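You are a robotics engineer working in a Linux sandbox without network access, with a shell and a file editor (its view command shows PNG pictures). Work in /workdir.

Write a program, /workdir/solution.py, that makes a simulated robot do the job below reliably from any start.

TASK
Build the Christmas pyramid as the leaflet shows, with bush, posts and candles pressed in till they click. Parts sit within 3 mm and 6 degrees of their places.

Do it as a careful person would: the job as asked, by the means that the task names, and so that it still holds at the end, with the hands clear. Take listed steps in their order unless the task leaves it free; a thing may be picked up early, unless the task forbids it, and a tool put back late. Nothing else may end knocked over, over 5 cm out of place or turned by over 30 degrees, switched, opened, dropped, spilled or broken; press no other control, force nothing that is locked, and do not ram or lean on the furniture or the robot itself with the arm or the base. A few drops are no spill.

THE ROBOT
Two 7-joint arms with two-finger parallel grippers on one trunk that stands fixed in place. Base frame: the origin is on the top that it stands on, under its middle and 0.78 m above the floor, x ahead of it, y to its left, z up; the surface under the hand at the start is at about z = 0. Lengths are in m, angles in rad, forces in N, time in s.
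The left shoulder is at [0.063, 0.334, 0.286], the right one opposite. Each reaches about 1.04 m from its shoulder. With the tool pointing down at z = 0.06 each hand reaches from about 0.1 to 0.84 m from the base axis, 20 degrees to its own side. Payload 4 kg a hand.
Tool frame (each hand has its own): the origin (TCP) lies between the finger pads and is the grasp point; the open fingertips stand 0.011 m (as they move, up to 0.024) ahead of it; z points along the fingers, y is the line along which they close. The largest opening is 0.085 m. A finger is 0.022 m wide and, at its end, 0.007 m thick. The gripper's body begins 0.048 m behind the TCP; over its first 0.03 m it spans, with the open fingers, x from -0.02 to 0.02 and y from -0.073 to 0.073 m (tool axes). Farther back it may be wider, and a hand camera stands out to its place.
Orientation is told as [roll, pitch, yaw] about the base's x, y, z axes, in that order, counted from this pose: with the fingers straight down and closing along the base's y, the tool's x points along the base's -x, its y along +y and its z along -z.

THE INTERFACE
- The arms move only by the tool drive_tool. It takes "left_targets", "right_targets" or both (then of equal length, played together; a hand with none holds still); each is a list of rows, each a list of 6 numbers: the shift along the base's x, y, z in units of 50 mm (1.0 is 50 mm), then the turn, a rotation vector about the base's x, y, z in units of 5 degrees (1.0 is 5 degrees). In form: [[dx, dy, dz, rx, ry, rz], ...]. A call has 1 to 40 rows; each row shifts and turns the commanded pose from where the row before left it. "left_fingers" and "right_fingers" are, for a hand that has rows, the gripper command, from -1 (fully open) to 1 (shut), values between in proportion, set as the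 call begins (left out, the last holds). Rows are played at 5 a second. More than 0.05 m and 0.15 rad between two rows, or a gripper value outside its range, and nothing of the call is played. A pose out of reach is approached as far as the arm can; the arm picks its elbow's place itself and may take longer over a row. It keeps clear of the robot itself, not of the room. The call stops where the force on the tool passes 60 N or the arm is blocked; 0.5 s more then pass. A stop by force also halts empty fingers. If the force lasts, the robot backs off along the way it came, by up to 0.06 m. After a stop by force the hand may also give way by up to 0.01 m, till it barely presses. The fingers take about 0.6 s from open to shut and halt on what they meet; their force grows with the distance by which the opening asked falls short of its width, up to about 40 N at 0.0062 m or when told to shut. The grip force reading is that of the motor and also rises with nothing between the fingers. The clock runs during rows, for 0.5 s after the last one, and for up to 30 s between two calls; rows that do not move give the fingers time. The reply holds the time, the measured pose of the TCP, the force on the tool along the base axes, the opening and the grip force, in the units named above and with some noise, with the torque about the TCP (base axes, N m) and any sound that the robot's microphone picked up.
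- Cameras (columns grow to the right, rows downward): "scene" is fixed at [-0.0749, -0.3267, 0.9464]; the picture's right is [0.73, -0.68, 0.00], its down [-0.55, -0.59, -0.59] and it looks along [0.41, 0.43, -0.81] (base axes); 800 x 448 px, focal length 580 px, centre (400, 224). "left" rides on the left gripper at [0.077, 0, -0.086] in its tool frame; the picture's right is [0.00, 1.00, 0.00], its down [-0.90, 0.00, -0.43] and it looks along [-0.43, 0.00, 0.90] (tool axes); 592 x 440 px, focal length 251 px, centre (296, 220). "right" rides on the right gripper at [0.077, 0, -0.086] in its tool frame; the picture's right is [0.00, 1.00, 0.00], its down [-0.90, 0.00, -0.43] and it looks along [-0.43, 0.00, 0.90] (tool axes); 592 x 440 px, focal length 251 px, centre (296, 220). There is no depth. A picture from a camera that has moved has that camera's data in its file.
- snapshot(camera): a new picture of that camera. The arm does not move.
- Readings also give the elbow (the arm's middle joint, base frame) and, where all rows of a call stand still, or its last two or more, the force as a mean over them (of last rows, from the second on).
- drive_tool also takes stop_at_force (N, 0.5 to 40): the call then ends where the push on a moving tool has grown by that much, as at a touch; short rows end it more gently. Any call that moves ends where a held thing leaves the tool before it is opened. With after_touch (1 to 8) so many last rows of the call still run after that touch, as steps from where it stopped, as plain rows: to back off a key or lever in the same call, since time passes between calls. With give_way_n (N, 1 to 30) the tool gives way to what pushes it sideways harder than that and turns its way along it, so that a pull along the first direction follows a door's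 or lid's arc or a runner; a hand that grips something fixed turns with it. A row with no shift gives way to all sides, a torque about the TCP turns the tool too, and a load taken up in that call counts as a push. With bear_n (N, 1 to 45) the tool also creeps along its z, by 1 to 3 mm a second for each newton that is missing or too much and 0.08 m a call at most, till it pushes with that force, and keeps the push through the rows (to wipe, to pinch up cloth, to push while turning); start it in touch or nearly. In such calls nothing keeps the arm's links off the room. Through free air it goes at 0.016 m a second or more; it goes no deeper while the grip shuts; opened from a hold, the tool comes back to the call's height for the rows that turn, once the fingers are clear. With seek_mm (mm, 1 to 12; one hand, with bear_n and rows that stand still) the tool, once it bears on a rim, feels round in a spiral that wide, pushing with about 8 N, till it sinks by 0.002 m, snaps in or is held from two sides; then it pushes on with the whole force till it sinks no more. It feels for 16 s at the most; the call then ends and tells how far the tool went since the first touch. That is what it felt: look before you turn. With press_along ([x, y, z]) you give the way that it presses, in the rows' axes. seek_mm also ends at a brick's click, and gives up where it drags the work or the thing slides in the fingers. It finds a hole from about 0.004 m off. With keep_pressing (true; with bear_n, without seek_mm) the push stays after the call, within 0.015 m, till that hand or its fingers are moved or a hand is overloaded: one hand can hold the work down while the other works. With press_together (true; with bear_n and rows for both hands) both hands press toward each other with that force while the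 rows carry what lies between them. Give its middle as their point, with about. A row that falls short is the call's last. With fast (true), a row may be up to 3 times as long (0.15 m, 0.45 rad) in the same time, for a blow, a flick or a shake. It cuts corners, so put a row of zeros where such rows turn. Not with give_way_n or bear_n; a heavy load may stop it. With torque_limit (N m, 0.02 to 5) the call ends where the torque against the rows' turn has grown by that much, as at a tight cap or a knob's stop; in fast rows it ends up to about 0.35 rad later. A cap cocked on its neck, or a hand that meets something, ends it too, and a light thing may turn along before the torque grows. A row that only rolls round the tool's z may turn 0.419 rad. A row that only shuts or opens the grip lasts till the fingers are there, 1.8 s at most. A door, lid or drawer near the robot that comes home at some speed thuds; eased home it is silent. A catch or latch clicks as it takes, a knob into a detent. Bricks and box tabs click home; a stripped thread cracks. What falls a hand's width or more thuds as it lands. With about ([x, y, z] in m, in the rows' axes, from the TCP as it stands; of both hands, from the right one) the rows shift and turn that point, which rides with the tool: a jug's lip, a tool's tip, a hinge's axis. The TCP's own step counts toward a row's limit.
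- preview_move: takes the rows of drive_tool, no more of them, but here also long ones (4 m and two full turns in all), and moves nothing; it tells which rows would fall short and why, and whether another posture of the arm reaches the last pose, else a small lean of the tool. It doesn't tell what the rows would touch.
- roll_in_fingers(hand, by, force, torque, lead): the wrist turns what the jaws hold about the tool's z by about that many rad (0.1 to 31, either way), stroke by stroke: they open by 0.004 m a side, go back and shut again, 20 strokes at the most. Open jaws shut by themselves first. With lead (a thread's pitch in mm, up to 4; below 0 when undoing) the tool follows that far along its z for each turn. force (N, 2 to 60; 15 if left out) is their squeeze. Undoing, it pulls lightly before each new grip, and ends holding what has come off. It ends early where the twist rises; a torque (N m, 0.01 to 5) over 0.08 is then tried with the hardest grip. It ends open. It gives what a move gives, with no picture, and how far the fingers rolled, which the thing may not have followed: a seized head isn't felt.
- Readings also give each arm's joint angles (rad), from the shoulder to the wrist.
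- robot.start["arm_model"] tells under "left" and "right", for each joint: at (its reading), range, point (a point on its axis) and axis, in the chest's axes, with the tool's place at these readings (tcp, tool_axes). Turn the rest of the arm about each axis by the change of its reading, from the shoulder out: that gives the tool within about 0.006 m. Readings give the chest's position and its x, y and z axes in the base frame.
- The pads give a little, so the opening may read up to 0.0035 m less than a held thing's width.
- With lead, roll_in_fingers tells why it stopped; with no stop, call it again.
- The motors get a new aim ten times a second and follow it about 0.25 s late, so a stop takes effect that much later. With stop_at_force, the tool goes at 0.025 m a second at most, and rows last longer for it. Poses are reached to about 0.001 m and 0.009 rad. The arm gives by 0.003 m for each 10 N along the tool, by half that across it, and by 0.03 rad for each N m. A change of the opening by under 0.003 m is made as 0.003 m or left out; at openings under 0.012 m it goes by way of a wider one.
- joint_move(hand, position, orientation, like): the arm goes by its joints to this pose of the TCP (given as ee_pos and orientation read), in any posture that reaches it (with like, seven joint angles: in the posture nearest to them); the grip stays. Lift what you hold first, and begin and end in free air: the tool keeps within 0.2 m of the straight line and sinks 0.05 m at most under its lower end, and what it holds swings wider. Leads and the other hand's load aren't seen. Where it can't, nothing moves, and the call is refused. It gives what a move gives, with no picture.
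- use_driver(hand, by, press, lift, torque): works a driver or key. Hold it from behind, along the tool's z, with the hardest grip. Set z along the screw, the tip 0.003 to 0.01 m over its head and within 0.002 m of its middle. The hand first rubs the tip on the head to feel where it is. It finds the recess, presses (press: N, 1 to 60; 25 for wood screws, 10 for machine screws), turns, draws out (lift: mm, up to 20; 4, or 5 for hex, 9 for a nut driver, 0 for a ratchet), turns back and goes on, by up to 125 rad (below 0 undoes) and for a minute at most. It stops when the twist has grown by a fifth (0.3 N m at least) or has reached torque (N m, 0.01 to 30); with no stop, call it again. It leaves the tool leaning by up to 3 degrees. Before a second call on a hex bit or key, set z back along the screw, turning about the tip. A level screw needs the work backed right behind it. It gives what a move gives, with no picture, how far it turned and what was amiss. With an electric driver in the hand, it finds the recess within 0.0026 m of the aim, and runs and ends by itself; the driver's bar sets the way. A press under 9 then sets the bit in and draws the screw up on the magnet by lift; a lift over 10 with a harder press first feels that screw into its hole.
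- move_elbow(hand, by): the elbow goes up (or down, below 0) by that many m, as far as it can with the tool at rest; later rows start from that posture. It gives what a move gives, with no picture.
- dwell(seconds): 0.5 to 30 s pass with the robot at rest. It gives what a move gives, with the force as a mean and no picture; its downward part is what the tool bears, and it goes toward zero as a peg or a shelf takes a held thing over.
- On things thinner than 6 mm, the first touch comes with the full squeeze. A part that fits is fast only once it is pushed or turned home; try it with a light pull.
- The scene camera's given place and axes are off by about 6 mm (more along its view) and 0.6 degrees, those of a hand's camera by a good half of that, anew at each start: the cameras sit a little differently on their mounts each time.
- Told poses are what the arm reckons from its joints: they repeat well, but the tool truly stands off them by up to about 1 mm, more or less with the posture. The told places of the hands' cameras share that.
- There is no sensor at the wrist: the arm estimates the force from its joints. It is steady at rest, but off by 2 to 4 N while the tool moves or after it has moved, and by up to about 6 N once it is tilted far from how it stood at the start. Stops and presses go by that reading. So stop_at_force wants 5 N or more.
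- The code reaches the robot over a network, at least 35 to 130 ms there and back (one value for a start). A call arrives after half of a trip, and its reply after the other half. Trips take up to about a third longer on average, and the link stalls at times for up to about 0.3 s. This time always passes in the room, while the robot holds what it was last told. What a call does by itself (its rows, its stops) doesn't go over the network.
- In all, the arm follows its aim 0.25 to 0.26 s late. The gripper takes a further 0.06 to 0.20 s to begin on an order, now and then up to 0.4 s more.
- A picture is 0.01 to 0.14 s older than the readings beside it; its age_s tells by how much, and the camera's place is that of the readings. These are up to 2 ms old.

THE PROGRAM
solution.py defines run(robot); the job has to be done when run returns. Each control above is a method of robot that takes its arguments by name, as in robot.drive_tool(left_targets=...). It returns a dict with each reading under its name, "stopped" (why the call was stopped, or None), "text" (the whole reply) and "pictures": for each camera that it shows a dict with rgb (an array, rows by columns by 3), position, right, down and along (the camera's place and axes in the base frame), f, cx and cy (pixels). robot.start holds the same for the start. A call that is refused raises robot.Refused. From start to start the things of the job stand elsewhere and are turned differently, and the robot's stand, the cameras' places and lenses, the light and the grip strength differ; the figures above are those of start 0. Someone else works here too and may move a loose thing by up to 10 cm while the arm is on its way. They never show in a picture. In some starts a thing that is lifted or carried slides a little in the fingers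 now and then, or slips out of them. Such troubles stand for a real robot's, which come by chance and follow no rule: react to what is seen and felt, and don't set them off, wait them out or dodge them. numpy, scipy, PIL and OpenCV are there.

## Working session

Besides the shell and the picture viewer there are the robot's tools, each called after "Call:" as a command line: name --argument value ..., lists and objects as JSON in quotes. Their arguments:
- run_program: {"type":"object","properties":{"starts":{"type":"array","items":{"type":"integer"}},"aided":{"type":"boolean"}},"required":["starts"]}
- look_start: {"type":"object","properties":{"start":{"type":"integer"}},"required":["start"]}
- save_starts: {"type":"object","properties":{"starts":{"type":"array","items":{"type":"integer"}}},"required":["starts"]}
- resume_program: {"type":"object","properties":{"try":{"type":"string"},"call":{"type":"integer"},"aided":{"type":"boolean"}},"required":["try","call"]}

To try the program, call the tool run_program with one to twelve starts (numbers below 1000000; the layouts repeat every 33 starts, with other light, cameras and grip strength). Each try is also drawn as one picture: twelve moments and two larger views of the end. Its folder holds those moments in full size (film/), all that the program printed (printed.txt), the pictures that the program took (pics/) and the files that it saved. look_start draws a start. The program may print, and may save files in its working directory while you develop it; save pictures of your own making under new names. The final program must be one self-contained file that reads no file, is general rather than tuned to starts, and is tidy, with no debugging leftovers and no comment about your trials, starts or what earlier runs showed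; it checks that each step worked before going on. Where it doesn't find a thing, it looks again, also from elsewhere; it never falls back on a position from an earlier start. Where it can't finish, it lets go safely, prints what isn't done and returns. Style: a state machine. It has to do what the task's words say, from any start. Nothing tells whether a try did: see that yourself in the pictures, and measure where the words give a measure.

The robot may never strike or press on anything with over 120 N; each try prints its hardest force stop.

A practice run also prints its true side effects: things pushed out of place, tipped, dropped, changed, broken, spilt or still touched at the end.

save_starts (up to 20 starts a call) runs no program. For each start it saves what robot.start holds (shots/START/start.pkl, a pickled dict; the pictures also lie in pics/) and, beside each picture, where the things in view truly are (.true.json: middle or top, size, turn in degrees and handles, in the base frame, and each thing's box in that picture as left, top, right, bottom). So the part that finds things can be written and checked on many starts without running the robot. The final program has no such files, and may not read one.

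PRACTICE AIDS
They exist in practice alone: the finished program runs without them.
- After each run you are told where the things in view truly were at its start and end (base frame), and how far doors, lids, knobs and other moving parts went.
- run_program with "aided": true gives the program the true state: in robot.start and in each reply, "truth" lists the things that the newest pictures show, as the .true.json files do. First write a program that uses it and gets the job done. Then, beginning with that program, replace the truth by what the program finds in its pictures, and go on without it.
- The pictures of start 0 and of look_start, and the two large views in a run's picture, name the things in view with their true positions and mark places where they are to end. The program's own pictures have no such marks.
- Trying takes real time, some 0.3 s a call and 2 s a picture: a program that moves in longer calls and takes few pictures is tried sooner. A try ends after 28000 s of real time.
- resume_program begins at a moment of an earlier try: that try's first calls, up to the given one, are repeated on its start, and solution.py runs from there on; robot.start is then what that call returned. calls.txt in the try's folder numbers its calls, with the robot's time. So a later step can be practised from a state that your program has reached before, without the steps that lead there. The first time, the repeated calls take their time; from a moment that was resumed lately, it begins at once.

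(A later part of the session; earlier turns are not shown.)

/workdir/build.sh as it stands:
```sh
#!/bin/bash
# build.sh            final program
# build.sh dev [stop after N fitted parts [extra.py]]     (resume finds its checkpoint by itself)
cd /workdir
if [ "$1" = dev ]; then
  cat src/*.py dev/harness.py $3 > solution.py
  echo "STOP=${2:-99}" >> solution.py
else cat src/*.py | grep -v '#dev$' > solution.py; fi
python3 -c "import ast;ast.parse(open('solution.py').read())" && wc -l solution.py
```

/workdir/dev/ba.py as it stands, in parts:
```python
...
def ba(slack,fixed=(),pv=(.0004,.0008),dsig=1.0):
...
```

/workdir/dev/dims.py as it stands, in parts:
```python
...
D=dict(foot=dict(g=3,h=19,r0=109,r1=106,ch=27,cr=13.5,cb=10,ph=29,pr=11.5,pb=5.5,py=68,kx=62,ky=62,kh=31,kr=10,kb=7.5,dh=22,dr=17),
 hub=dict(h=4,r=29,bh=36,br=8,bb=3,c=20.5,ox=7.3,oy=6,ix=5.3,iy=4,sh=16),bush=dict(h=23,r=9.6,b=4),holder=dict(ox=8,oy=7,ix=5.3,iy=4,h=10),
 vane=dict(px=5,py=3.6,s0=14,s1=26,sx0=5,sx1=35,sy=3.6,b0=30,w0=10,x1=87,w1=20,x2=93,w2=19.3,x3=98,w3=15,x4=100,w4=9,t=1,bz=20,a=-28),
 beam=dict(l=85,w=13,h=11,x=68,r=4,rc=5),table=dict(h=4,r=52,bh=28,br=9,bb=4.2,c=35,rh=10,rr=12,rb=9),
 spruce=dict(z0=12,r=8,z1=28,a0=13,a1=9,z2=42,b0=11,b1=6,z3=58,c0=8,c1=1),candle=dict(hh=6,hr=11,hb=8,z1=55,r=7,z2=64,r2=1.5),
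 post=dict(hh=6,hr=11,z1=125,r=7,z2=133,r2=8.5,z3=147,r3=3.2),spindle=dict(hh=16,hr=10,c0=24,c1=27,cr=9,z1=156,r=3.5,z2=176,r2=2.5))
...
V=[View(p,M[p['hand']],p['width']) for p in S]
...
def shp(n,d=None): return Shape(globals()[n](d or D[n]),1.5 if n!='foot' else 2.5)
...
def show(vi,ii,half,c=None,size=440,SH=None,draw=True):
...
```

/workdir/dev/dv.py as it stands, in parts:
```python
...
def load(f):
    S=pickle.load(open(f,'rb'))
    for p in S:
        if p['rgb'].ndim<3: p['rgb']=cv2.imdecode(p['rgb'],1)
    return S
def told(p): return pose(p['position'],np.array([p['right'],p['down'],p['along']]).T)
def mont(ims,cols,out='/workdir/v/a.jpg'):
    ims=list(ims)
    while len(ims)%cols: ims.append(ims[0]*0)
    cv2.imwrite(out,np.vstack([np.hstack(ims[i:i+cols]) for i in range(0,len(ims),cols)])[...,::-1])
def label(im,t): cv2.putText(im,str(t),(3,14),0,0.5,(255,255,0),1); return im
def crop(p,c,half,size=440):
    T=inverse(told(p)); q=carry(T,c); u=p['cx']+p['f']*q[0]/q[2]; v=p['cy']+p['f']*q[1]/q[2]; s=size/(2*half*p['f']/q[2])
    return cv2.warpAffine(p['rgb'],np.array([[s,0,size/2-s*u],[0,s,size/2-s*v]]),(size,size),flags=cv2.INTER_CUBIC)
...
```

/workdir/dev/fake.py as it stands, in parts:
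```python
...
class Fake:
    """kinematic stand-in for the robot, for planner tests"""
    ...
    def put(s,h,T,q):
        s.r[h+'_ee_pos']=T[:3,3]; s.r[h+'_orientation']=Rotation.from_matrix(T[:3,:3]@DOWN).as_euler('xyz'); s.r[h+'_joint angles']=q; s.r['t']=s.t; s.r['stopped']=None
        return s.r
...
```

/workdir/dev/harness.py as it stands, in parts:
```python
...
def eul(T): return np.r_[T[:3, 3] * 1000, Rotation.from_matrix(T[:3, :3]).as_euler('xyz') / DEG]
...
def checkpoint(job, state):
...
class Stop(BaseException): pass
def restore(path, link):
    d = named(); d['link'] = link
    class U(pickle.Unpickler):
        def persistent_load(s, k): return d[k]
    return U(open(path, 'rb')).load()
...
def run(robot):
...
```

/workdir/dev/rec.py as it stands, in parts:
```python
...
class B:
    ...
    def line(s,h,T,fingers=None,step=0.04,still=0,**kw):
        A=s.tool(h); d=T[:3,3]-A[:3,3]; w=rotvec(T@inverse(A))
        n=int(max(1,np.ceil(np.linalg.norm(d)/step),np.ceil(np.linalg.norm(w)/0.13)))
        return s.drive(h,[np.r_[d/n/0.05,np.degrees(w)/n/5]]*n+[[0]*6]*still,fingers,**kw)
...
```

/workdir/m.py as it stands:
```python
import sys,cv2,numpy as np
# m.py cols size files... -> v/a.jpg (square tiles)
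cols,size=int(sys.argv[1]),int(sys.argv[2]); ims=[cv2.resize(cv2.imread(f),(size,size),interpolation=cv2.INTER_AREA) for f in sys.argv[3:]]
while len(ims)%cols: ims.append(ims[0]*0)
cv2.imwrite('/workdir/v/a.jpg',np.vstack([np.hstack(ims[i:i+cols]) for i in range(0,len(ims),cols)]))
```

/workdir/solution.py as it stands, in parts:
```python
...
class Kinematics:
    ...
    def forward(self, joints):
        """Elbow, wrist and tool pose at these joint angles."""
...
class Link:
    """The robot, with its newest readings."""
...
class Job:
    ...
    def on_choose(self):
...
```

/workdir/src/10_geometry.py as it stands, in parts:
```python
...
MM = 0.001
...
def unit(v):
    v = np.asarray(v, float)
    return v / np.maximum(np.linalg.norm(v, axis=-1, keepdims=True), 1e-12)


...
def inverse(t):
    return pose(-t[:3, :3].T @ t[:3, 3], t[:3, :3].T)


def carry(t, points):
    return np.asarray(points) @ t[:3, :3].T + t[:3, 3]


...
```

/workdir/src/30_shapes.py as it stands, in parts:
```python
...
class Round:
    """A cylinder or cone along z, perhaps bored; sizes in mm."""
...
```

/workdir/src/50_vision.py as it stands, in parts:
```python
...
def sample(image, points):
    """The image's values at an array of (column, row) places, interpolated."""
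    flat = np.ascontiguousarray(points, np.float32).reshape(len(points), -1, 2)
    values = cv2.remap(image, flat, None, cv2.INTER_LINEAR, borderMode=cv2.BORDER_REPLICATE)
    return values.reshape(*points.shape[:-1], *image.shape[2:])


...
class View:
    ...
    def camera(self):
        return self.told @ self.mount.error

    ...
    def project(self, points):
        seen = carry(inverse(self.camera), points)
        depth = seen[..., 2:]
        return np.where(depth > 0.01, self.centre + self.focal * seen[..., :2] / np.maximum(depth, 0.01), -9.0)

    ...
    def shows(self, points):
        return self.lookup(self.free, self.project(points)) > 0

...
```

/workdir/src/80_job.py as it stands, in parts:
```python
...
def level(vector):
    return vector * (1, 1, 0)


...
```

```bash
cd /workdir; python3 - <<'E'
p='dev/harness.py'; s=open(p).read()
s=s.replace("def persistent_load(s, k): return d[k]","def persistent_load(s, k): return d.get(k, Link)")
open(p,'w').write(s)
E
cat > dev/off.py <<'E'
# offline: load the dev build and a checkpoint.  from dev.off import *
import sys,os
sys.argv=sys.argv
exec(compile(open('/workdir/solution.py').read(),'solution.py','exec'))
exec(open('/workdir/dev/fake.py').read())
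def log(*a): print(' '.join(map(fmt,a)))
def ck(run,n):
    start=int(run.split('start')[1])%33; f=Fake(start); link=Link(f)
    job,state=restore(f'/workdir/runs/{run}/ck/{n}.pkl',link)
    if hasattr(job,'saved'): f.r.update(job.saved)
    else:
        row=[r for r in np.loadtxt(f'/workdir/runs/{run}/ck/index.txt',ndmin=2) if r[0]==n][0]
        for h,q in zip(job.hands,(row[2:9],row[9:16])): f.put(h.name,h.arm.forward(q)[2],q)
    link.readings.update(f.r); return job,state
E
./build.sh dev 14; cd v; cat > t.py <<'E'
exec(open('/workdir/dev/off.py').read())
for n in (75,105,136,171,200,228):
    job,st=ck('014_start7',n); t=time.time(); job.on_choose(); print(time.time()-t)
E
python3 t.py
```

```text
1706 solution.py
PLAN spindle right seat 0 cost 0.09 0.07 0.02 grasp (0 0 129 0 0 0) take (471 -330 138 0 0 164) 23.10 put (361 -80 160 0 0 -120) 23.10
0.13248658180236816
PLAN turntable right seat 0 cost 2.81 0.33 1.08 grasp (-13 0 36 0 -42 0) take (456 -423 44 0 -42 -180) 36.00 put (364 -93 90 0 -42 105) 36.00
0.74285888671875
PLAN spruce right seat 2 cost 1.68 0.15 0.69 grasp (-7 0 41 0 -25 0) take (224 -421 50 0 -25 120) 38.40 put (401 -93 104 0 -25 150) 38.40
10.536137819290161
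PLAN spruce right seat 0 cost 1.59 0.59 0.59 grasp (4 0 43 0 12 0) take (401 -228 51 0 12 120) 32.40 put (356 -43 106 6 12 76) 38.40
7.140641689300537
PLAN spruce right seat 1 cost 1.96 1.26 0.30 grasp (-4 0 43 0 -12 0) take (224 -417 51 0 -12 150) 38.40 put (334 -108 106 1 -11 59) 38.40
2.368367910385132
PLAN post right seat 1 cost 0.24 0.13 0.11 grasp (0 0 109 0 0 0) take (471 -209 117 0 0 56) 31.00 put (360 -148 138 0 0 120) 31.00
0.22414040565490723
```

Call:
resume_program --try "014_start7" --call 228 --aided true

```text
start 7: the program ran to its end; ended at 543 s after 52 calls; force stops 0; side effects: pyr post1 is still touched; picture: runs/016_start7/film.png
truly, at the start (base frame, m): pyramid foot middle [0.36, -0.08, 0.025], turned -90.0 degrees; steel spindle middle [0.47, -0.33, 0.097], turned -90.0 degrees; white turntable middle [0.442, -0.423, 0.023], turned -90.0 degrees; turned spruce middle [0.402, -0.232, 0.038], turned -90.0 degrees; turned spruce middle [0.421, -0.289, 0.038], turned -91.0 degrees; turned spruce middle [0.22, -0.415, 0.038], turned -128.0 degrees; cross beam middle [0.166, -0.065, 0.015], turned 52.0 degrees; red hub middle [0.455, 0.07, 0.027], turned -90.0 degrees; wooden vane middle [0.253, 0.282, 0.022], turned -90.0 degrees; wooden vane middle [0.253, 0.216, 0.022], turned -90.0 degrees; wooden vane middle [0.253, 0.15, 0.022], turned -90.0 degrees; wooden vane middle [0.413, 0.282, 0.022], turned -90.0 degrees; wooden vane middle [0.252, 0.392, 0.007], turned 48.0 degrees; wooden vane middle [0.413, 0.15, 0.022], turned -90.0 degrees; brass bush middle [0.266, 0.102, 0.021], turned -168.0 degrees; turned post middle [0.47, -0.21, 0.083], turned -90.0 degrees
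truly, at the end (base frame, m): pyramid foot middle [0.36, -0.08, 0.025], turned -90.0 degrees; steel spindle middle [0.36, -0.08, 0.12], turned -85.0 degrees; white turntable middle [0.36, -0.08, 0.071], turned -168.0 degrees; turned spruce middle [0.352, -0.045, 0.092], turned -134.0 degrees; turned spruce middle [0.394, -0.091, 0.092], turned -32.0 degrees; turned spruce middle [0.334, -0.104, 0.092], turned 130.0 degrees; cross beam middle [0.166, -0.065, 0.015], turned 52.0 degrees; red hub middle [0.455, 0.07, 0.027], turned -90.0 degrees; wooden vane middle [0.253, 0.282, 0.022], turned -90.0 degrees; wooden vane middle [0.253, 0.216, 0.022], turned -90.0 degrees; wooden vane middle [0.253, 0.15, 0.022], turned -90.0 degrees; wooden vane middle [0.413, 0.282, 0.022], turned -90.0 degrees; wooden vane middle [0.252, 0.392, 0.007], turned 48.0 degrees; wooden vane middle [0.413, 0.15, 0.022], turned -90.0 degrees; turned post middle [0.36, -0.148, 0.103], turned -26.0 degrees; turned post middle [0.36, -0.012, 0.112], turned -62.0 degrees
k (most recent call last):
  File "solution.py", line 1700, in run
    job.run(state)
    ~~~~~~~^^^^^^^
  File "solution.py", line 1324, in run
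    state = getattr(self, "on_" + state.name.lower())()
  File "solution.py", line 1569, in on_insert
    raise Failed("not in")
<run_path>.Failed: not in

cpu 4 real 152
```

```bash
cd /workdir; cut -c1-200 runs/016_start7/log.txt | sed 's/stopped in row . (right hand): //; s/; the commanded pose.*//'
```

```text
0/0 resume 3.00 /workdir/runs/014_start7/ck 228
228/0 -- CHOOSE cpu 0 real 0
228/0 PLAN post right seat 1 cost 0.24 0.13 0.11 grasp (0 0 109 0 0 0) take (471 -209 117 0 0 56) 31.00 put (360 -148 138 0 0 120) 31.00
234/475 close 0.67 211.15 [470.4 -209.7 8.6 -0.1 -0.0 53.4] moved [-0.47 0.16 0.55 0.02 0.06 -2.61]
237/479 grasped 16.50 of 15.00 [0.24 0.12 0.17 0.11 0.00 -0.24] [1.7 3.2 -0.3]
238/479 grip 0.56 94.73 [0.36 0.27 -0.25 0.19 -0.08 -0.00] tip [0.22 -0.10 -0.25]
239/480 -- ALIGN cpu 1 real 21
242/485 grip 0.61 99.86 [0.28 0.49 -0.11 -0.07 0.19 0.00] tip [0.63 0.61 -0.10]
242/485 refit foot 0.81 438.25 [360.2 -79.8 8.7 -0.0 -0.1 0.1] moved [-0.03 -0.10 0.14 0.00 0.00 -0.00] (truth [-0.17 -0.20 0.78] -90.00 0)
245/488 grip 0.63 99.85 [-0.30 0.30 -0.22 -0.20 -0.05 0.00] tip [-0.41 0.68 -0.21]
245/488 refit foot 0.80 825.36 [360.1 -79.9 8.8 -0.0 -0.1 0.1] moved [-0.14 -0.10 0.09 -0.00 0.00 0.03] (truth [-0.04 -0.09 0.69] -90.00 0)
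245/488 -- INSERT cpu 2 real 32
246/489   miss [-0.16 -0.47 -0.00]
247/490   miss [0.74 0.23 0.00]
248/491   miss [-0.96 0.23 0.00]
250/493   probe 6.79 short 0.89 off [-0.15 -0.23 0.00] [2.1 0.9 -3.7] None
251/494   probe 8.39 short 2.69 off [0.14 -0.08 0.00] [0.9 1.3 7.3] None
252/496   ! drive_tool None snap
252/496   pressed True [0.94 0.07 -0.31] [0.6 -0.8 18.4]
256/500 placed 0.67 136.63 [2.2 -3.9 0.4 -1.4 -0.8 0.0] None (truth [-0.01 -0.11 0.68] -26.00 0)
256/500 -- CHOOSE cpu 2 real 57
256/500 PLAN post right seat 0 cost 0.10 0.04 0.06 grasp (0 0 109 0 0 0) take (471 -269 117 0 0 79) 31.00 put (360 -12 138 0 0 105) 31.00
262/508 close 0.70 209.18 [470.3 -269.7 8.1 -0.0 0.0 59.8] moved [-0.3 0.4 -0.0 0.1 0.1 -19.4]
265/512 grasped 16.00 of 15.00 [0.24 0.15 0.13 -0.01 -0.05 0.02] [1.7 3.3 -1.7]
266/512 grip 0.55 94.75 [0.20 0.30 -0.21 0.27 -0.15 -0.00] tip [-0.08 -0.23 -0.21]
267/513 -- ALIGN cpu 3 real 75
270/518 grip 0.56 99.45 [0.01 0.42 -0.04 -0.07 -0.28 -0.00] tip [-0.52 0.57 -0.04]
270/518 refit foot 0.87 307.40 [360.2 -79.8 8.6 -0.0 -0.1 0.1] moved [0.12 0.11 -0.24 0.00 -0.00 -0.03] (truth [-0.16 -0.20 0.92] -90.00 0)
273/520 grip 0.56 100.30 [0.48 0.07 -0.31 -0.06 0.89 0.00] tip [2.16 0.19 -0.31]
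273/520 refit foot 0.82 714.39 [360.1 -79.8 8.5 -0.0 -0.1 0.1] moved [-0.04 0.01 -0.03 0.00 -0.00 -0.01] (truth [-0.12 -0.21 0.96] -90.00 0)
273/520 -- INSERT cpu 4 real 88
274/521   miss [-0.36 0.25 0.00]
275/522   miss [-0.46 0.25 0.00]
276/523   miss [0.44 -0.65 -0.00]
278/525   probe 6.84 short 4.64 off [0.44 0.15 0.00] [1.2 1.7 5.9] None
279/542   seek [1.6 -1.9 9.0] None None (0.00 -0.00 -0.00)
280/542 Traceback (most recent call last):
  File "solution.py", line 1700, in run
    job.run(state)
    ~~~~~~~^^^^^^^
  File "solution.py", line 1324, in run
    state = getattr(self, "on_" + state.name.lower())()
  File "solution.py", line 1569, in on_insert
    raise Failed("not in")
<run_path>.Failed: not in
```

```bash
cd /workdir; ls runs/016_start7/pics | tail -30 | tr '\n' ' '; python3 m.py 5 360 $(ls runs/016_start7/o/* | sed -n '1,20p')
```

```text
266_right.json 266_right.png 270_right.json 270_right.png 272_right.json 272_right.png 276_right.json 276_right.png 280_right.json 280_right.png 284_right.json 284_right.png 295_right.json 295_right.png 299_right.json 299_right.png 301_right.json 301_right.png 305_right.json 305_right.png 310_right.json 310_right.png 313_right.json 313_right.png 320_right.json 320_right.png 
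```

View /workdir/v/a.jpg

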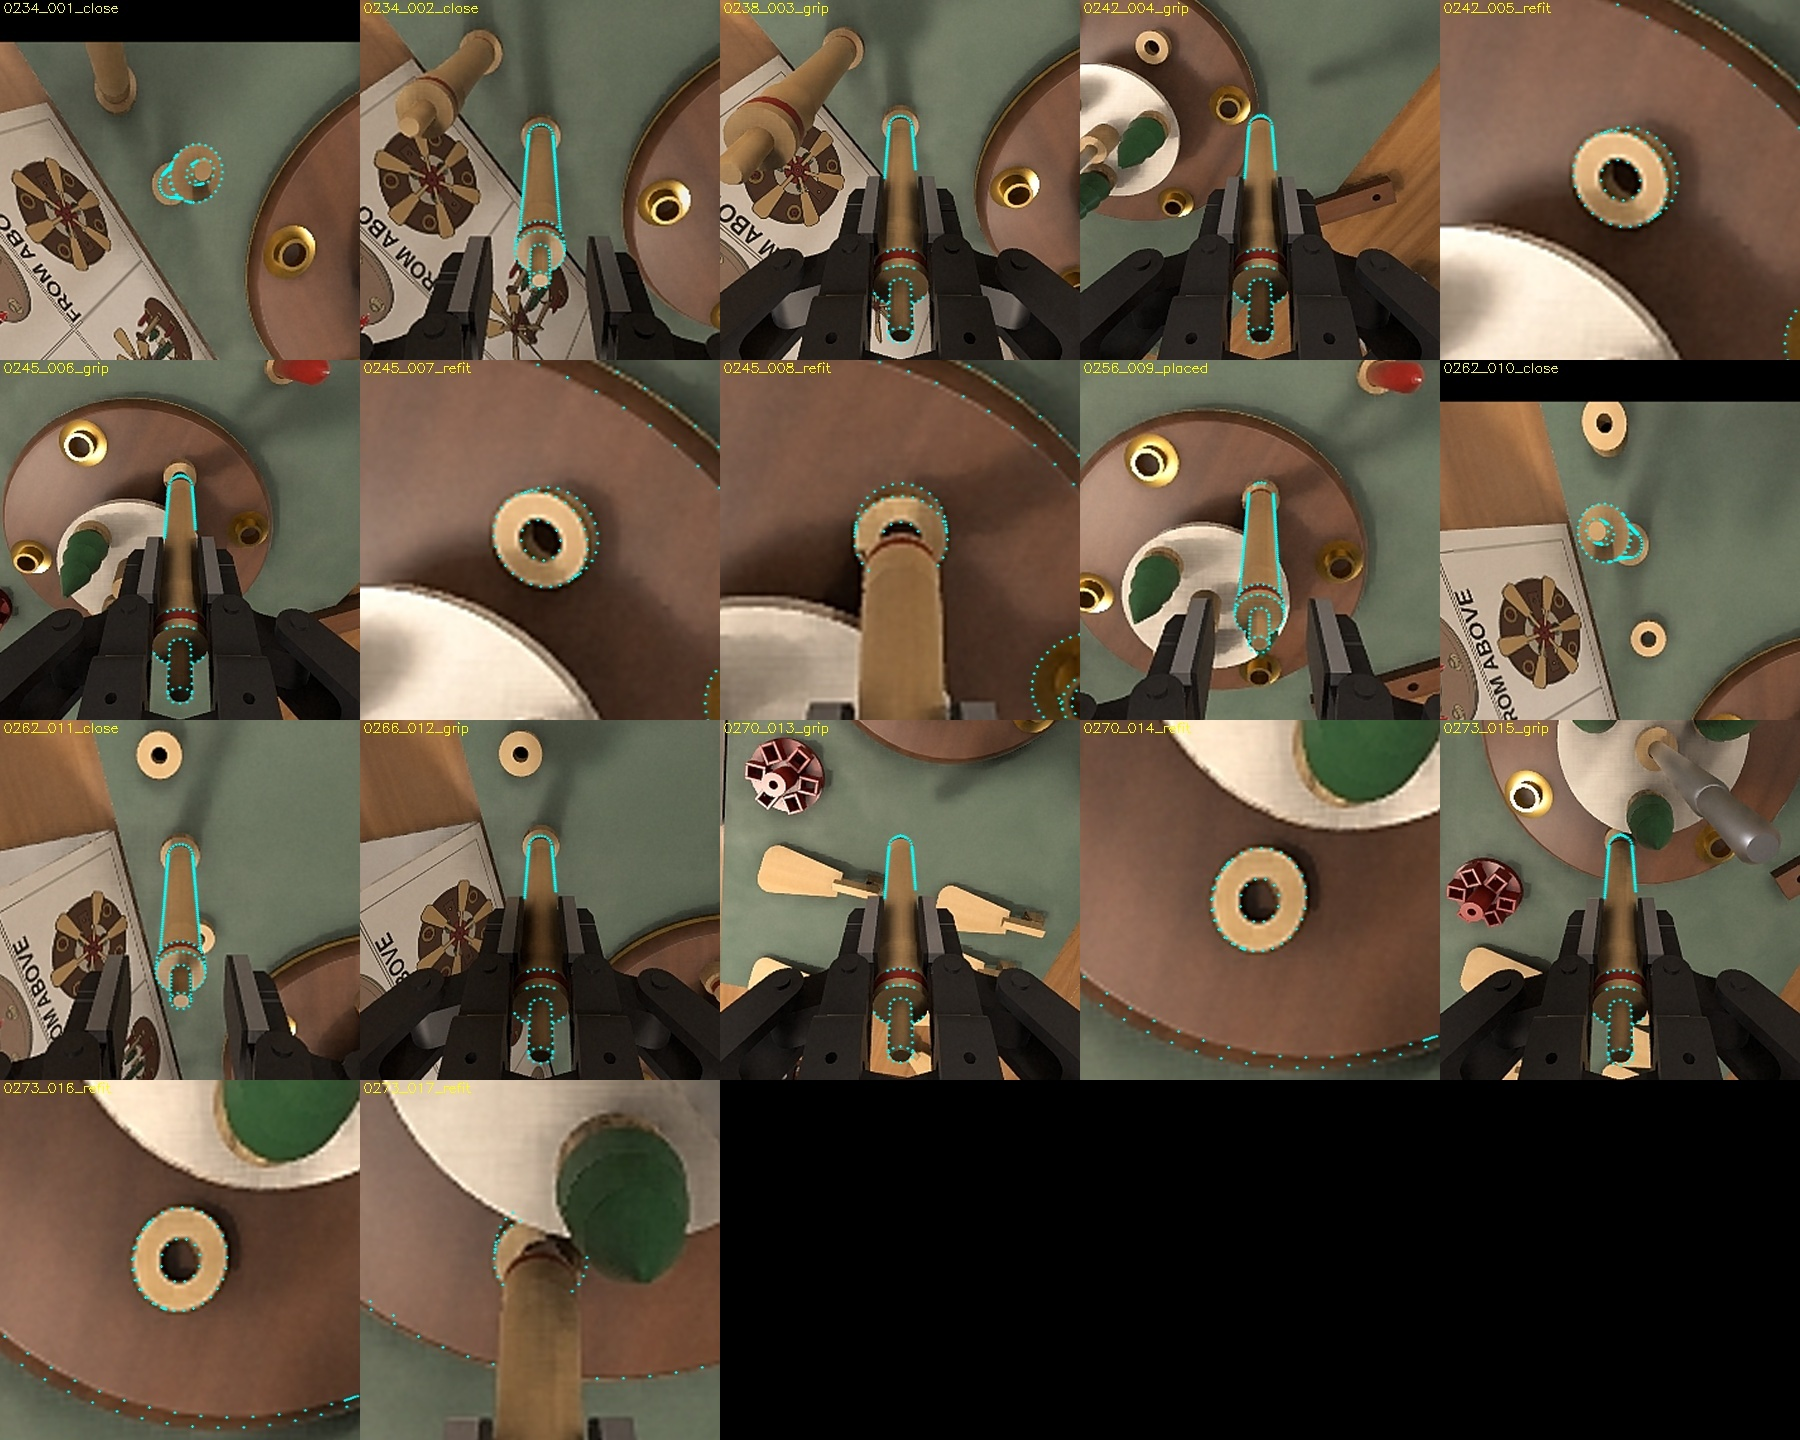

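```bash
cd /workdir; cat > v/t.py <<'E'
exec(open('/workdir/dev/dv.py').read())
S=load('/workdir/data/explore0.pkl'); print(S[0].keys())
c=np.array([0.47,-0.01,0.03]); L=[]
for i,p in enumerate(S):
    q=carry(inverse(told(p)),c)
    if q[2]>0.02 and abs(q[0])<q[2] and abs(q[1])<.8*q[2]:
        d=unit(np.array(p['position'])-c); L.append((np.linalg.norm(q)/ (1.05-d[2])**.5,i,np.linalg.norm(q),d[2]))
L.sort(); print(L[:8])
ims=[]
for _,i,*_ in L[:4]:
    ims+= [label(crop(S[i],c,0.03,400),i)]
for _,i,*_ in L[:4]:
    ims+= [label(crop(S[i],c+0.1*Z,0.03,400),i)]
for f in ('280','284','313','320'):
    im=cv2.imread(f'/workdir/runs/016_start7/pics/{f}_right.png')[...,::-1]
    ims.append(cv2.resize(im[180:280,246:346],(400,400),interpolation=cv2.INTER_CUBIC))
mont(ims,4)
E
python3 v/t.py
```

```text
dict_keys(['position', 'right', 'down', 'along', 'f', 'cx', 'cy', 'age_s', 'rgb', 'hand', 'tag', 'truth', 'tool', 'width'])
[(np.float64(0.2846795556645203), 48, np.float64(0.21154976497709968), np.float64(0.497779486110958)), (np.float64(0.3117587001568175), 2, np.float64(0.23088274518423854), np.float64(0.5015389497642739)), (np.float64(0.3564129969976934), 3, np.float64(0.28672029304818747), np.float64(0.4028427835560841)), (np.float64(0.38263794228016873), 9, np.float64(0.25157487566627573), np.float64(0.6177266430504496)), (np.float64(0.38296662845817653), 51, np.float64(0.3163529356368286), np.float64(0.3676269361949687)), (np.float64(0.3831563757625751), 42, np.float64(0.2502394504396063), np.float64(0.6234603169471886)), (np.float64(0.3841889872937838), 10, np.float64(0.3070256886787816), np.float64(0.4113548698397506)), (np.float64(0.3849810971010236), 46, np.float64(0.31863145689307587), np.float64(0.36498751497505))]
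```

View /workdir/v/a.jpg

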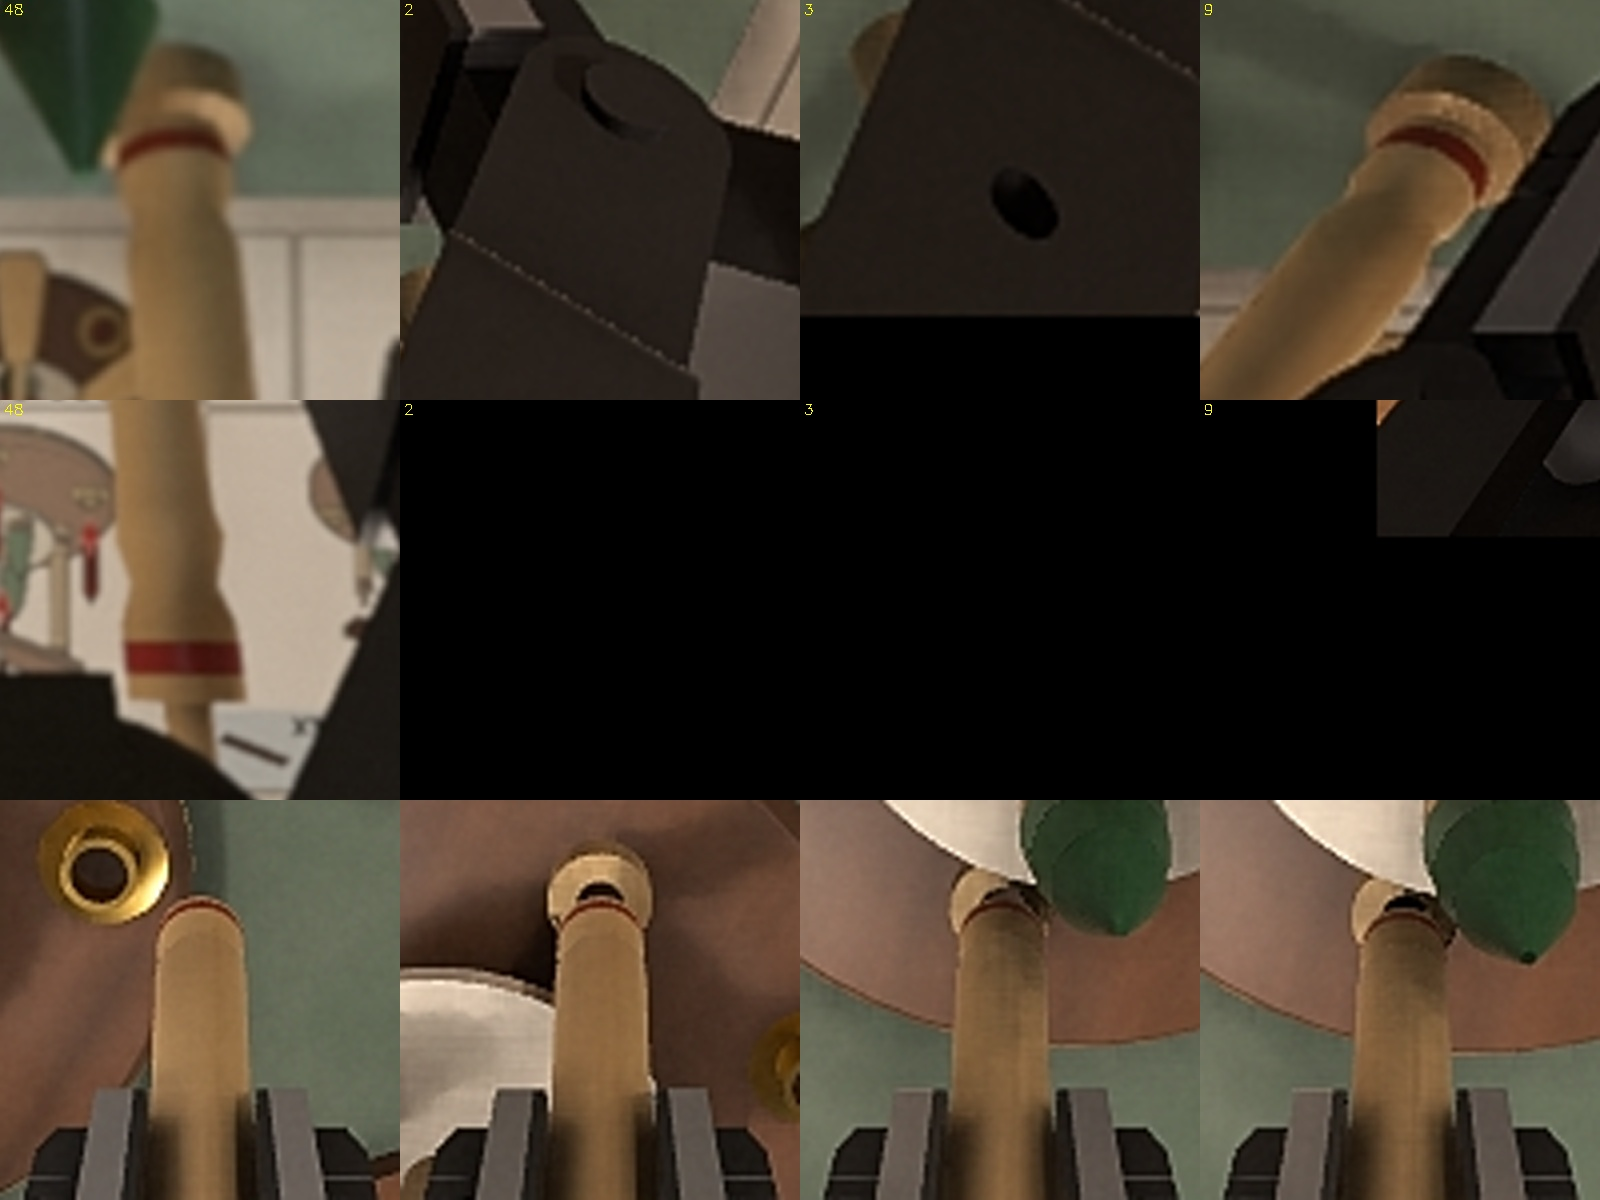

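```bash
cd /workdir; cat dev/dims.py dev/ba.py dev/base0.py | cut -c1-260
```

```text
exec(open('/workdir/dev/dv.py').read())
import json,os
def foot(d):
    s=[Round('brass',0,d['g'],110),Round('dark',d['g'],d['h'],d['r0'],d['r1']),Round('dark',d['h'],d['ch'],d['cr'],bore=d['cb'])]
    s+=[Round('wood',d['h'],d['ph'],d['pr'],bore=d['pb'],at=(0,k*d['py'])) for k in(-1,1)]
    for a in(-1,1):
        for b in(-1,1):
            at=(a*d['kx'],b*d['ky']); s+=[Round('brass',d['h'],d['kh'],d['kr'],bore=d['kb'],at=at),Round('brass',d['h'],d['dh'],d['dr']-5,d['dr'],at=at,rims=(False,True))]
    return s
def hub(d):
    return [Round('red',0,d['h'],d['r']),Round('red',d['h'],d['bh'],d['br'],bore=d['bb'])]+[Prism('red',rect(d['c']-d['ox'],d['c']+d['ox'],-d['oy'],d['oy']),d['h'],d['sh'],pose(rotation=turn(Z*k*60*DEG)),rect(d['c']-d['ix'],d['c']+d['ix'],-d['iy'],d['iy'])) fo
def bush(d): return [Round('brass',0,d['h'],d['r'],bore=d['b'])]
def holder(d): return [Prism('wood',rect(-d['ox'],d['ox'],-d['oy'],d['oy']),0,d['h'],None,rect(-d['ix'],d['ix'],-d['iy'],d['iy']))]
def vane(d):
    half=[(d['b0'],d['w0']),(d['x1'],d['w1']),(d['x2'],d['w2']),(d['x3'],d['w3']),(d['x4'],d['w4'])]
    return [Prism('wood',rect(-d['px'],d['px'],-d['py'],d['py']),0,d['s0']),Prism('wood',rect(-d['sx0'],d['sx1'],-d['sy'],d['sy']),d['s0'],d['s1']),
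       Prism('wood',[(x,-y) for x,y in half]+half[::-1],-d['t'],d['t'],pose((0,0,d['bz']*MM),turn(X*d['a']*DEG)))]
def beam(d): return [Prism('dark',rect(-d['l'],d['l'],-d['w'],d['w']),0,d['h'])]+[Round('dark',d['h']-1,d['h'],d[r],at=(k*d['x'],0),rims=(False,True)) for k,r in((-1,'r'),(0,'rc'),(1,'r'))]
def table(d): return [Round('white',0,d['h'],d['r']),Round('wood',d['h'],d['bh'],d['br'],bore=d['bb'])]+[Round('wood',d['h'],d['rh'],d['rr'],bore=d['rb'],at=d['c']*circle(3)[k]) for k in range(3)]
def spruce(d): return [Round('dark',0,d['z0'],d['r']),Round('green',d['z0'],d['z1'],d['a0'],d['a1']),Round('green',d['z1'],d['z2'],d['b0'],d['b1']),Round('green',d['z2'],d['z3'],d['c0'],d['c1'])]
def candle(d): return [Round('wood',0,d['hh'],d['hr'],bore=d['hb']),Round('red',0,d['z1'],d['r']),Round('red',d['z1'],d['z2'],d['r'],d['r2'],rims=(False,False))]
def post(d): return [Round('wood',0,d['hh'],d['hr']),Round('wood',d['hh'],d['z1'],d['r']),Round('wood',d['z1'],d['z2'],d['r2']),Round('wood',d['z2'],d['z3'],d['r3'])]
def spindle(d): return [Round('wood',0,d['hh'],d['hr']),Round('steel',d['c0'],d['c1'],d['cr']),Round('steel',0,d['z1'],d['r']),Round('steel',d['z1'],d['z2'],d['r2'])]
D=dict(foot=dict(g=3,h=19,r0=109,r1=106,ch=27,cr=13.5,cb=10,ph=29,pr=11.5,pb=5.5,py=68,kx=62,ky=62,kh=31,kr=10,kb=7.5,dh=22,dr=17),
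 hub=dict(h=4,r=29,bh=36,br=8,bb=3,c=20.5,ox=7.3,oy=6,ix=5.3,iy=4,sh=16),bush=dict(h=23,r=9.6,b=4),holder=dict(ox=8,oy=7,ix=5.3,iy=4,h=10),
 vane=dict(px=5,py=3.6,s0=14,s1=26,sx0=5,sx1=35,sy=3.6,b0=30,w0=10,x1=87,w1=20,x2=93,w2=19.3,x3=98,w3=15,x4=100,w4=9,t=1,bz=20,a=-28),
 beam=dict(l=85,w=13,h=11,x=68,r=4,rc=5),table=dict(h=4,r=52,bh=28,br=9,bb=4.2,c=35,rh=10,rr=12,rb=9),
 spruce=dict(z0=12,r=8,z1=28,a0=13,a1=9,z2=42,b0=11,b1=6,z3=58,c0=8,c1=1),candle=dict(hh=6,hr=11,hb=8,z1=55,r=7,z2=64,r2=1.5),
 post=dict(hh=6,hr=11,z1=125,r=7,z2=133,r2=8.5,z3=147,r3=3.2),spindle=dict(hh=16,hr=10,c0=24,c1=27,cr=9,z1=156,r=3.5,z2=176,r2=2.5))
P=lambda x,y,z=.009,yaw=0,p=0:pose((x,y,z),turn(Z*yaw*DEG)@turn(Y*p*DEG))
FIX=[.003,.003,1e-5,1e-4,1e-4,.05]; FREE=[.004]*3+[.1]*3
I=[['foot',P(.36,.12),[1e-5]*3+[1e-5]*3],['hub',P(.455,.27),FIX],['bush',P(.306,.279),FIX],['holder',P(.366,.482),FIX],['holder',P(.366,.416),FIX],['vane',P(.365,.416,.0095,0,3),FREE],['vane',P(.365,.35,.0095,0,3),FREE],
 ['beam',pose((.126,.129,.011),turn(Z*-68*DEG)@turn(X*7*DEG))@pose((0,0,-.0055)),FREE],['table',P(.497,-.24,yaw=21),FIX],['spruce',P(.188,-.123),FIX],['spruce',P(.402,-.032),FIX],['spruce',P(.425,-.076),FIX],
 ['post',P(.47,-.01),[.001]*2+[1e-5,.03,.03,1e-5]],['post',P(.47,-.07),[.001]*2+[1e-5,.03,.03,1e-5]],['spindle',P(.47,-.13),[.001]*2+[1e-5,.03,.03,1e-5]]]+[['candle',P(.335,-.05-.06*k),[.005]*2+[1e-5,.03,.03,1e-5]] for k in range(4)]
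S=load('data/explore0.pkl')[:-1]; M={h:Mount() for h in HANDS}
V=[View(p,M[p['hand']],p['width']) for p in S]
if os.path.exists('data/dims.pkl'):
    D0,I0,E,TT=pickle.load(open('data/dims.pkl','rb'))
    for h in HANDS: M[h].error=E[h]
    for v,t in zip(V,TT): v.told=t
    D.update({k:v for k,v in D0.items() if k not in sys.argv[2:]})
    I=[a if a[0] in sys.argv[2:] else b for a,b in zip(I,I0)]+I[len(I0):]
def shp(n,d=None): return Shape(globals()[n](d or D[n]),1.5 if n!='foot' else 2.5)
def save(): pickle.dump((D,I,{h:M[h].error for h in HANDS},[v.told for v in V]),open('data/dims.pkl','wb'))
def show(vi,ii,half,c=None,size=440,SH=None,draw=True):
    v=V[vi]; SH=SH or {n:shp(n) for n in D}; n,T,_=I[ii]
    c=carry(T,SH[n].middle if c is None else c); uv=v.project(c); s=size/(2*half*v.focal/carry(inverse(v.camera),c)[2])
    im=cv2.warpAffine(v.rgb,np.array([[s,0,size/2-s*uv[0]],[0,s,size/2-s*uv[1]]]),(size,size),flags=cv2.INTER_CUBIC)
    for j,(n,T,_) in enumerate(I):
        for q in (v.project(carry(T,v.contour(SH[n],T,[(SH[a],b) for k,(a,b,_) in enumerate(I) if k!=j])[0]))-uv)*s+size/2:
            if draw and 0<q.min() and q.max()<size: cv2.circle(im,tuple((q*8).round().astype(int)),8,(0,255,255),-1,cv2.LINE_AA,3)
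    return label(im,vi)
from scipy.spatial import cKDTree
def ba(slack,fixed=(),pv=(.0004,.0008),dsig=1.0):
    SH={n:shp(n) for n in D}; keys=[(n,k) for n in D for k in D[n] if (n,k) not in fixed]
    SP={(n,k):shp(n,{**D[n],k:D[n][k]+1e-3}) for n,k in keys}
    o1=len(keys); o2=o1+6*len(I); o3=o2+12; N=o3+6*len(V)
    pr=np.r_[[1/dsig**2]*o1,np.concatenate([1/np.array(s)**2 for _,_,s in I]),[1/.004**2]*12,([1/pv[0]**2]*3+[1/pv[1]**2]*3)*len(V)]
    A=np.diag(pr); b=np.zeros(N); res=[]
    for vi,v in enumerate(V):
        C=v.camera; T0=told(S[vi]); b[o3+6*vi:o3+6*vi+6]-=pr[-6:]*np.r_[C[:3,:3].T@(v.told[:3,3]-T0[:3,3]),C[:3,:3].T@rotvec(v.told@inverse(T0))]
        for j,(n,T,_) in enumerate(I):
            if np.linalg.norm(carry(T,SH[n].middle)-C[:3,3])>(.32 if n=='foot' else .24): continue
            p0,t,_,_=v.contour(SH[n],T,[(SH[a],c) for k,(a,c,_) in enumerate(I) if k!=j])
            if len(p0)<15: continue
            p=carry(T,p0); o,l,s,g=v.match(p,t@T[:3,:3].T,slack); w=l*s*.5; res.append((o,w))
            cols=[];J=[]; eye=carry(inverse(T),C[:3,3])
            for ki,key in enumerate(keys):
                if key[0]==n:
                    q=SP[key].contour(eye)[0]; dd,ii=cKDTree(q).query(p0); dp=(q[ii]-p0)*(dd<1e-5)[:,None]/1e-3
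                    cols.append(ki); J.append((dp@T[:3,:3].T*g).sum(1))
            Jc=-np.c_[g@C[:3,:3],np.cross(p-C[:3,3],g)@C[:3,:3]]
            J=np.c_[np.array(J).T,g,np.cross(p-T[:3,3],g),Jc,Jc]
            hi=HANDS.index(S[vi]['hand']); cols+=[*range(o1+6*j,o1+6*j+6),*range(o2+6*hi,o2+6*hi+6),*range(o3+6*vi,o3+6*vi+6)]
            A[np.ix_(cols,cols)]+=J.T@(J*w[:,None]); b[cols]+=J.T@(o*w)
    x=np.linalg.solve(A,b)*1.3
    for (n,k),dx in zip(keys,x): D[n][k]+=dx
    for j,it in enumerate(I): it[1]=nudge(it[1],x[o1+6*j:o1+6*j+6],it[1][:3,3])
    for hi,h in enumerate(HANDS): y=x[o2+6*hi:o2+6*hi+6]; M[h].error=M[h].error@pose(y[:3],turn(y[3:]))
    for vi,v in enumerate(V): y=x[o3+6*vi:o3+6*vi+6]; v.told=v.told@pose(y[:3],turn(y[3:]))
    o,w=map(np.concatenate,zip(*res)); print('rms %.2f w %.0f'%(np.sqrt((o*o*w).sum()/w.sum()),w.sum()),end='; ')
def report():
    print()
    for n in D: print(n,' '.join(f'{k}={v:.2f}' for k,v in D[n].items()))
    for n,T,_ in I: print(n,(T[:3,3]*1000).round(1),(Rotation.from_matrix(T[:3,:3]).as_euler('xyz')/DEG).round(1),end='; ')
    for h in HANDS: print(M[h].error[:3,3]*1000,rotvec(M[h].error)/DEG)
    e=np.array([np.r_[v.told[:3,3]-told(p)[:3,3],rotvec(v.told@inverse(told(p)))] for v,p in zip(V,S)])*1000; print(e.std(0),abs(e).max(0))
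import numpy as np, pickle, time
from scipy.spatial.transform import Rotation as Rot
R0=np.diag([-1.,1.,-1.])
def rpy(r,p,y): return Rot.from_euler('xyz',[r,p,y]).as_matrix()@R0
class B:
    def __init__(s,robot):
        s.r=robot; s.last=robot.start
    def pose(s,h):
        return np.array(s.last[h+'_ee_pos']), rpy(*s.last[h+'_orientation'])
    def drive(s,h,rows,fingers=None,**kw):
        a={h+'_targets':[list(map(float,r)) for r in rows]}
        if fingers is not None: a[h+'_fingers']=fingers
        s.last=s.r.drive_tool(**a,**kw)
        if s.last['stopped']: print('STOP',s.last['stopped'])
        return s.last
    def move(s,h,p,R=None,fingers=None,step=0.04,**kw):
        p0,Ra=s.pose(h)
        d=np.array(p)-p0
        w=np.zeros(3) if R is None else Rot.from_matrix(R@Ra.T).as_rotvec()
        n=int(max(1,np.ceil(np.linalg.norm(d)/step),np.ceil(np.linalg.norm(w)/0.13)))
        row=np.r_[d/n/0.05,np.degrees(w)/n/5]
        while n>0:
            s.drive(h,[row]*min(n,40),fingers,**kw); n-=40
        return s.last
    def snap(s,c):
        return s.r.snapshot(camera=c)
```

```bash
cd /workdir; cat > v/t.py <<'E'
exec(open('/workdir/dev/dims.py').read())
posts=[T for n,T,_ in I if n=='post']; print([eul(T) for T in posts], D['post'])
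L=[]
for T in posts:
  for i,v in enumerate(V):
    pts=carry(T,np.outer(np.linspace(0,.147,20),Z)); sh=v.shows(pts).mean(); e=v.camera[:3,3]-carry(T,.07*Z)
    if sh>.6: L.append((np.linalg.norm(e)/np.linalg.norm(unit(e)[:2]),i,T,sh))
L.sort(key=lambda a:a[0]); ims=[]
for _,i,T,sh in L[:8]:
    v=V[i]; e=unit(level(v.camera[:3,3]-T[:3,3])) if 0 else unit((v.camera[:3,3]-T[:3,3])*(1,1,0)); side=np.cross(Z,e)
    zs=np.arange(150,-2,-1/7)*MM; ys=np.arange(-15,15,1/7)*MM
    R=8.0*MM; fr=np.sqrt(np.maximum(0,R*R-ys*ys))
    P=T[:3,3]+zs[:,None,None]*T[:3,2]+ys[None,:,None]*side+fr[None,:,None]*e
    im=sample(v.rgb,v.project(P)).copy()
    for z in range(0,150,10): cv2.line(im,(0,(150-z)*7),(25,(150-z)*7),(0,255,255)); cv2.putText(im,str(z),(0,(150-z)*7-2),0,.4,(255,255,0))
    for z in range(0,150,2): cv2.line(im,(100,(150-z)*7),(108,(150-z)*7),(0,255,255))
    for y in (-7.5,7.5): im[::6,int((y+15)*7)]=(0,255,255)
    ims.append(label(im,i))
mont(ims,8)
E
python3 v/t.py
```

```text
[array([470.4,  -9.9,   9. ,  -0.1,   0.1,   0. ]), array([470.4, -69.9,   9. ,  -0. ,  -0. ,   0. ])] {'hh': np.float64(8.708989443773692), 'hr': np.float64(12.142161157256437), 'z1': np.float64(124.88074302832644), 'r': np.float64(7.523176684563058), 'z2': np.float64(131.60161982970814), 'r2': np.float64(8.535300554567387), 'z3': np.float64(146.68845039271523), 'r3': np.float64(3.1894861112084705)}
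```

View /workdir/v/a.jpg

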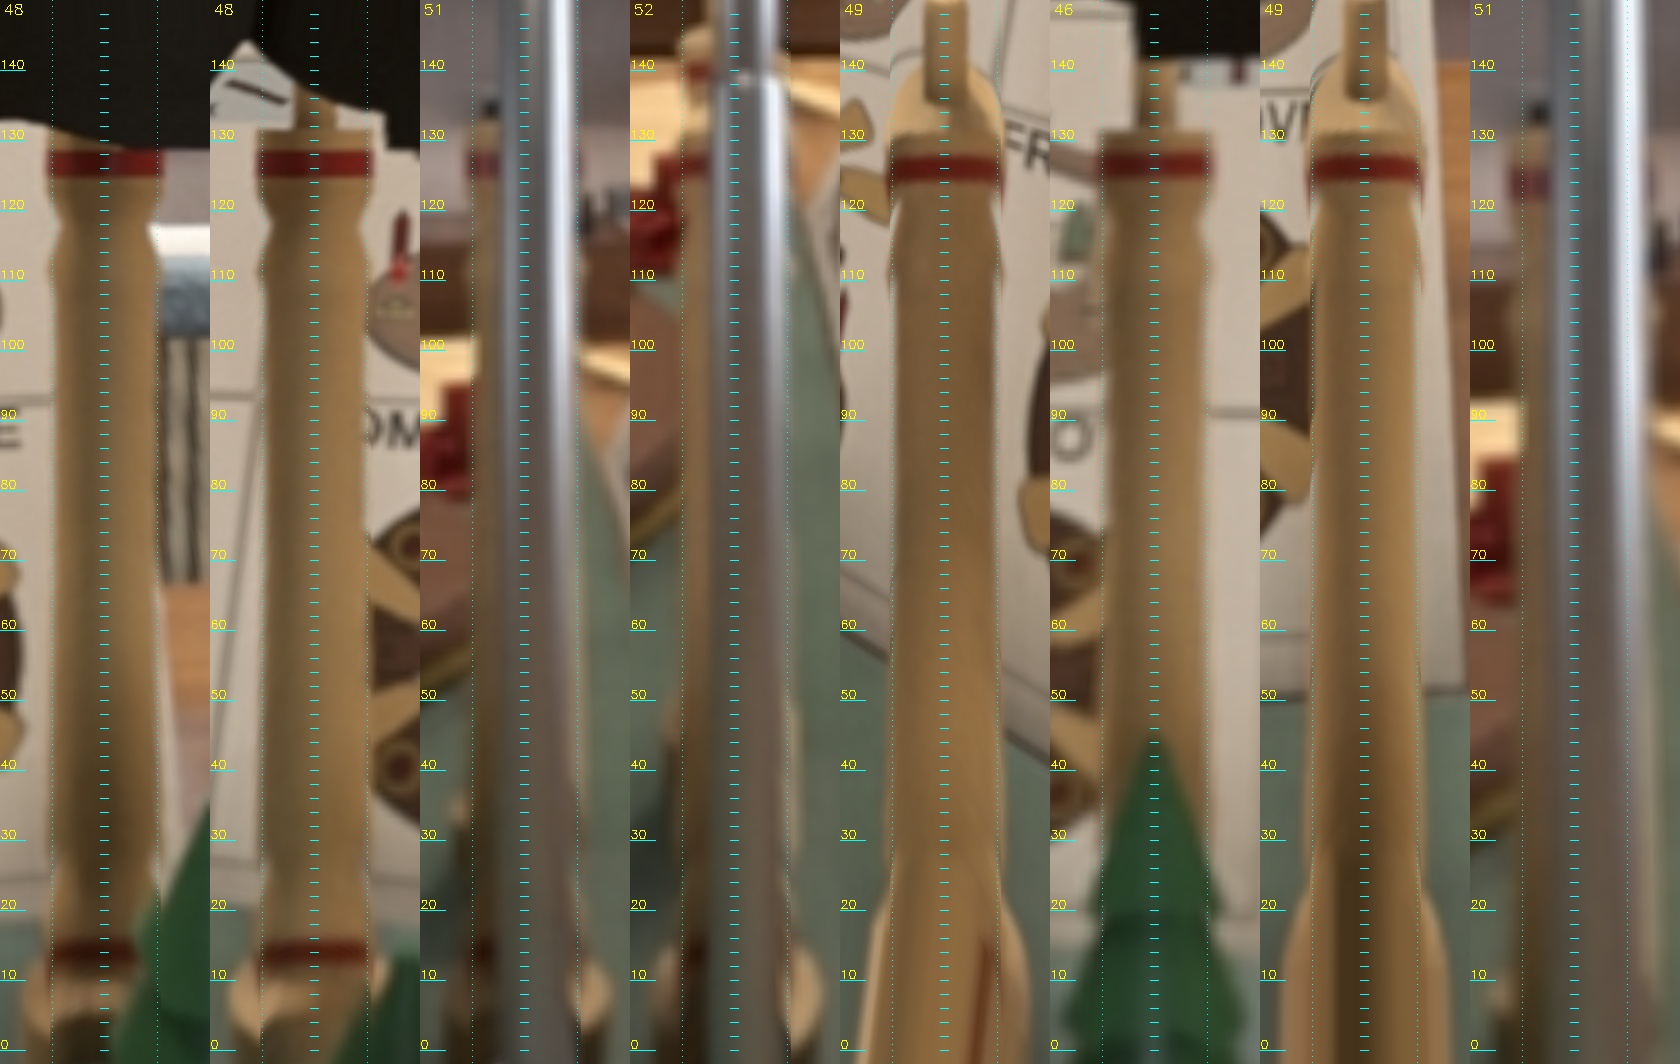

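```bash
cd /workdir; cat > v/t.py <<'E'
sys_argv=None
exec(open('/workdir/dev/dims.py').read()); exec(open('/workdir/dev/ba.py').read())
N=(False,False)
def post(d): return [Round('wood',0,d['hh'],d['hr']),Round('wood',d['hh'],d['a0'],d['rc'],rims=(True,False)),Round('red',d['a0'],d['a1'],d['r2']),Round('wood',d['a1'],d['w0'],d['rc'],d['rw'],rims=N),Round('wood',d['w0'],d['b0'],d['rw'],d['rb'],rims=N),
  Round('wood',d['b0'],d['m0'],d['rb'],d['r'],rims=N),Round('wood',d['m0'],d['m1'],d['r'],rims=N),Round('wood',d['m1'],d['b1'],d['r'],d['rb'],rims=N),Round('wood',d['b1'],d['w1'],d['rb'],d['rw'],rims=N),Round('wood',d['w1'],d['c0'],d['rw'],d['rc'],rims=N),
  Round('red',d['c0'],d['c1'],d['r2']),Round('wood',d['c1'],d['z2'],d['rc'],rims=(False,True)),Round('wood',d['z2'],d['z3'],d['r3'])]
D['post']=dict(hh=8.7,hr=12.1,a0=12,a1=16,rc=8.3,r2=8.5,w0=24,rw=6.4,b0=31,rb=7.9,m0=50,m1=92,r=7.2,b1=111,w1=118,c0=124.5,c1=128.5,z2=131.6,z3=146.7,r3=3.2)
fixed=[(n,k) for n in D for k in D[n] if n!='post']+[('post','m0'),('post','m1')]
for s in (1.2,1,1,.8,.8,.8,.8): ba(s,fixed,dsig=.6)
print(); print(' '.join(f'{k}={v:.2f}' for k,v in D['post'].items()))
SH={n:shp(n) for n in D}; ii=[i for i,a in enumerate(I) if a[0]=='post']
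mont([show(vi,i,.035,c=z*Z,SH=SH) for vi,i in ((48,ii[0]),(49,ii[0]),(49,ii[1]),(9,ii[0])) for z in (.025,.12)],4)
E
python3 v/t.py
```

```text
Traceback (most recent call last):
  File "/workdir/v/t.py", line 9, in <module>
    for s in (1.2,1,1,.8,.8,.8,.8): ba(s,fixed,dsig=.6)
                                    ~~^^^^^^^^^^^^^^^^^
  File "<string>", line 21, in ba
ValueError: all the input array dimensions except for the concatenation axis must match exactly, but along dimension 0, the array at index 0 has size 0 and the array at index 1 has size 741
```

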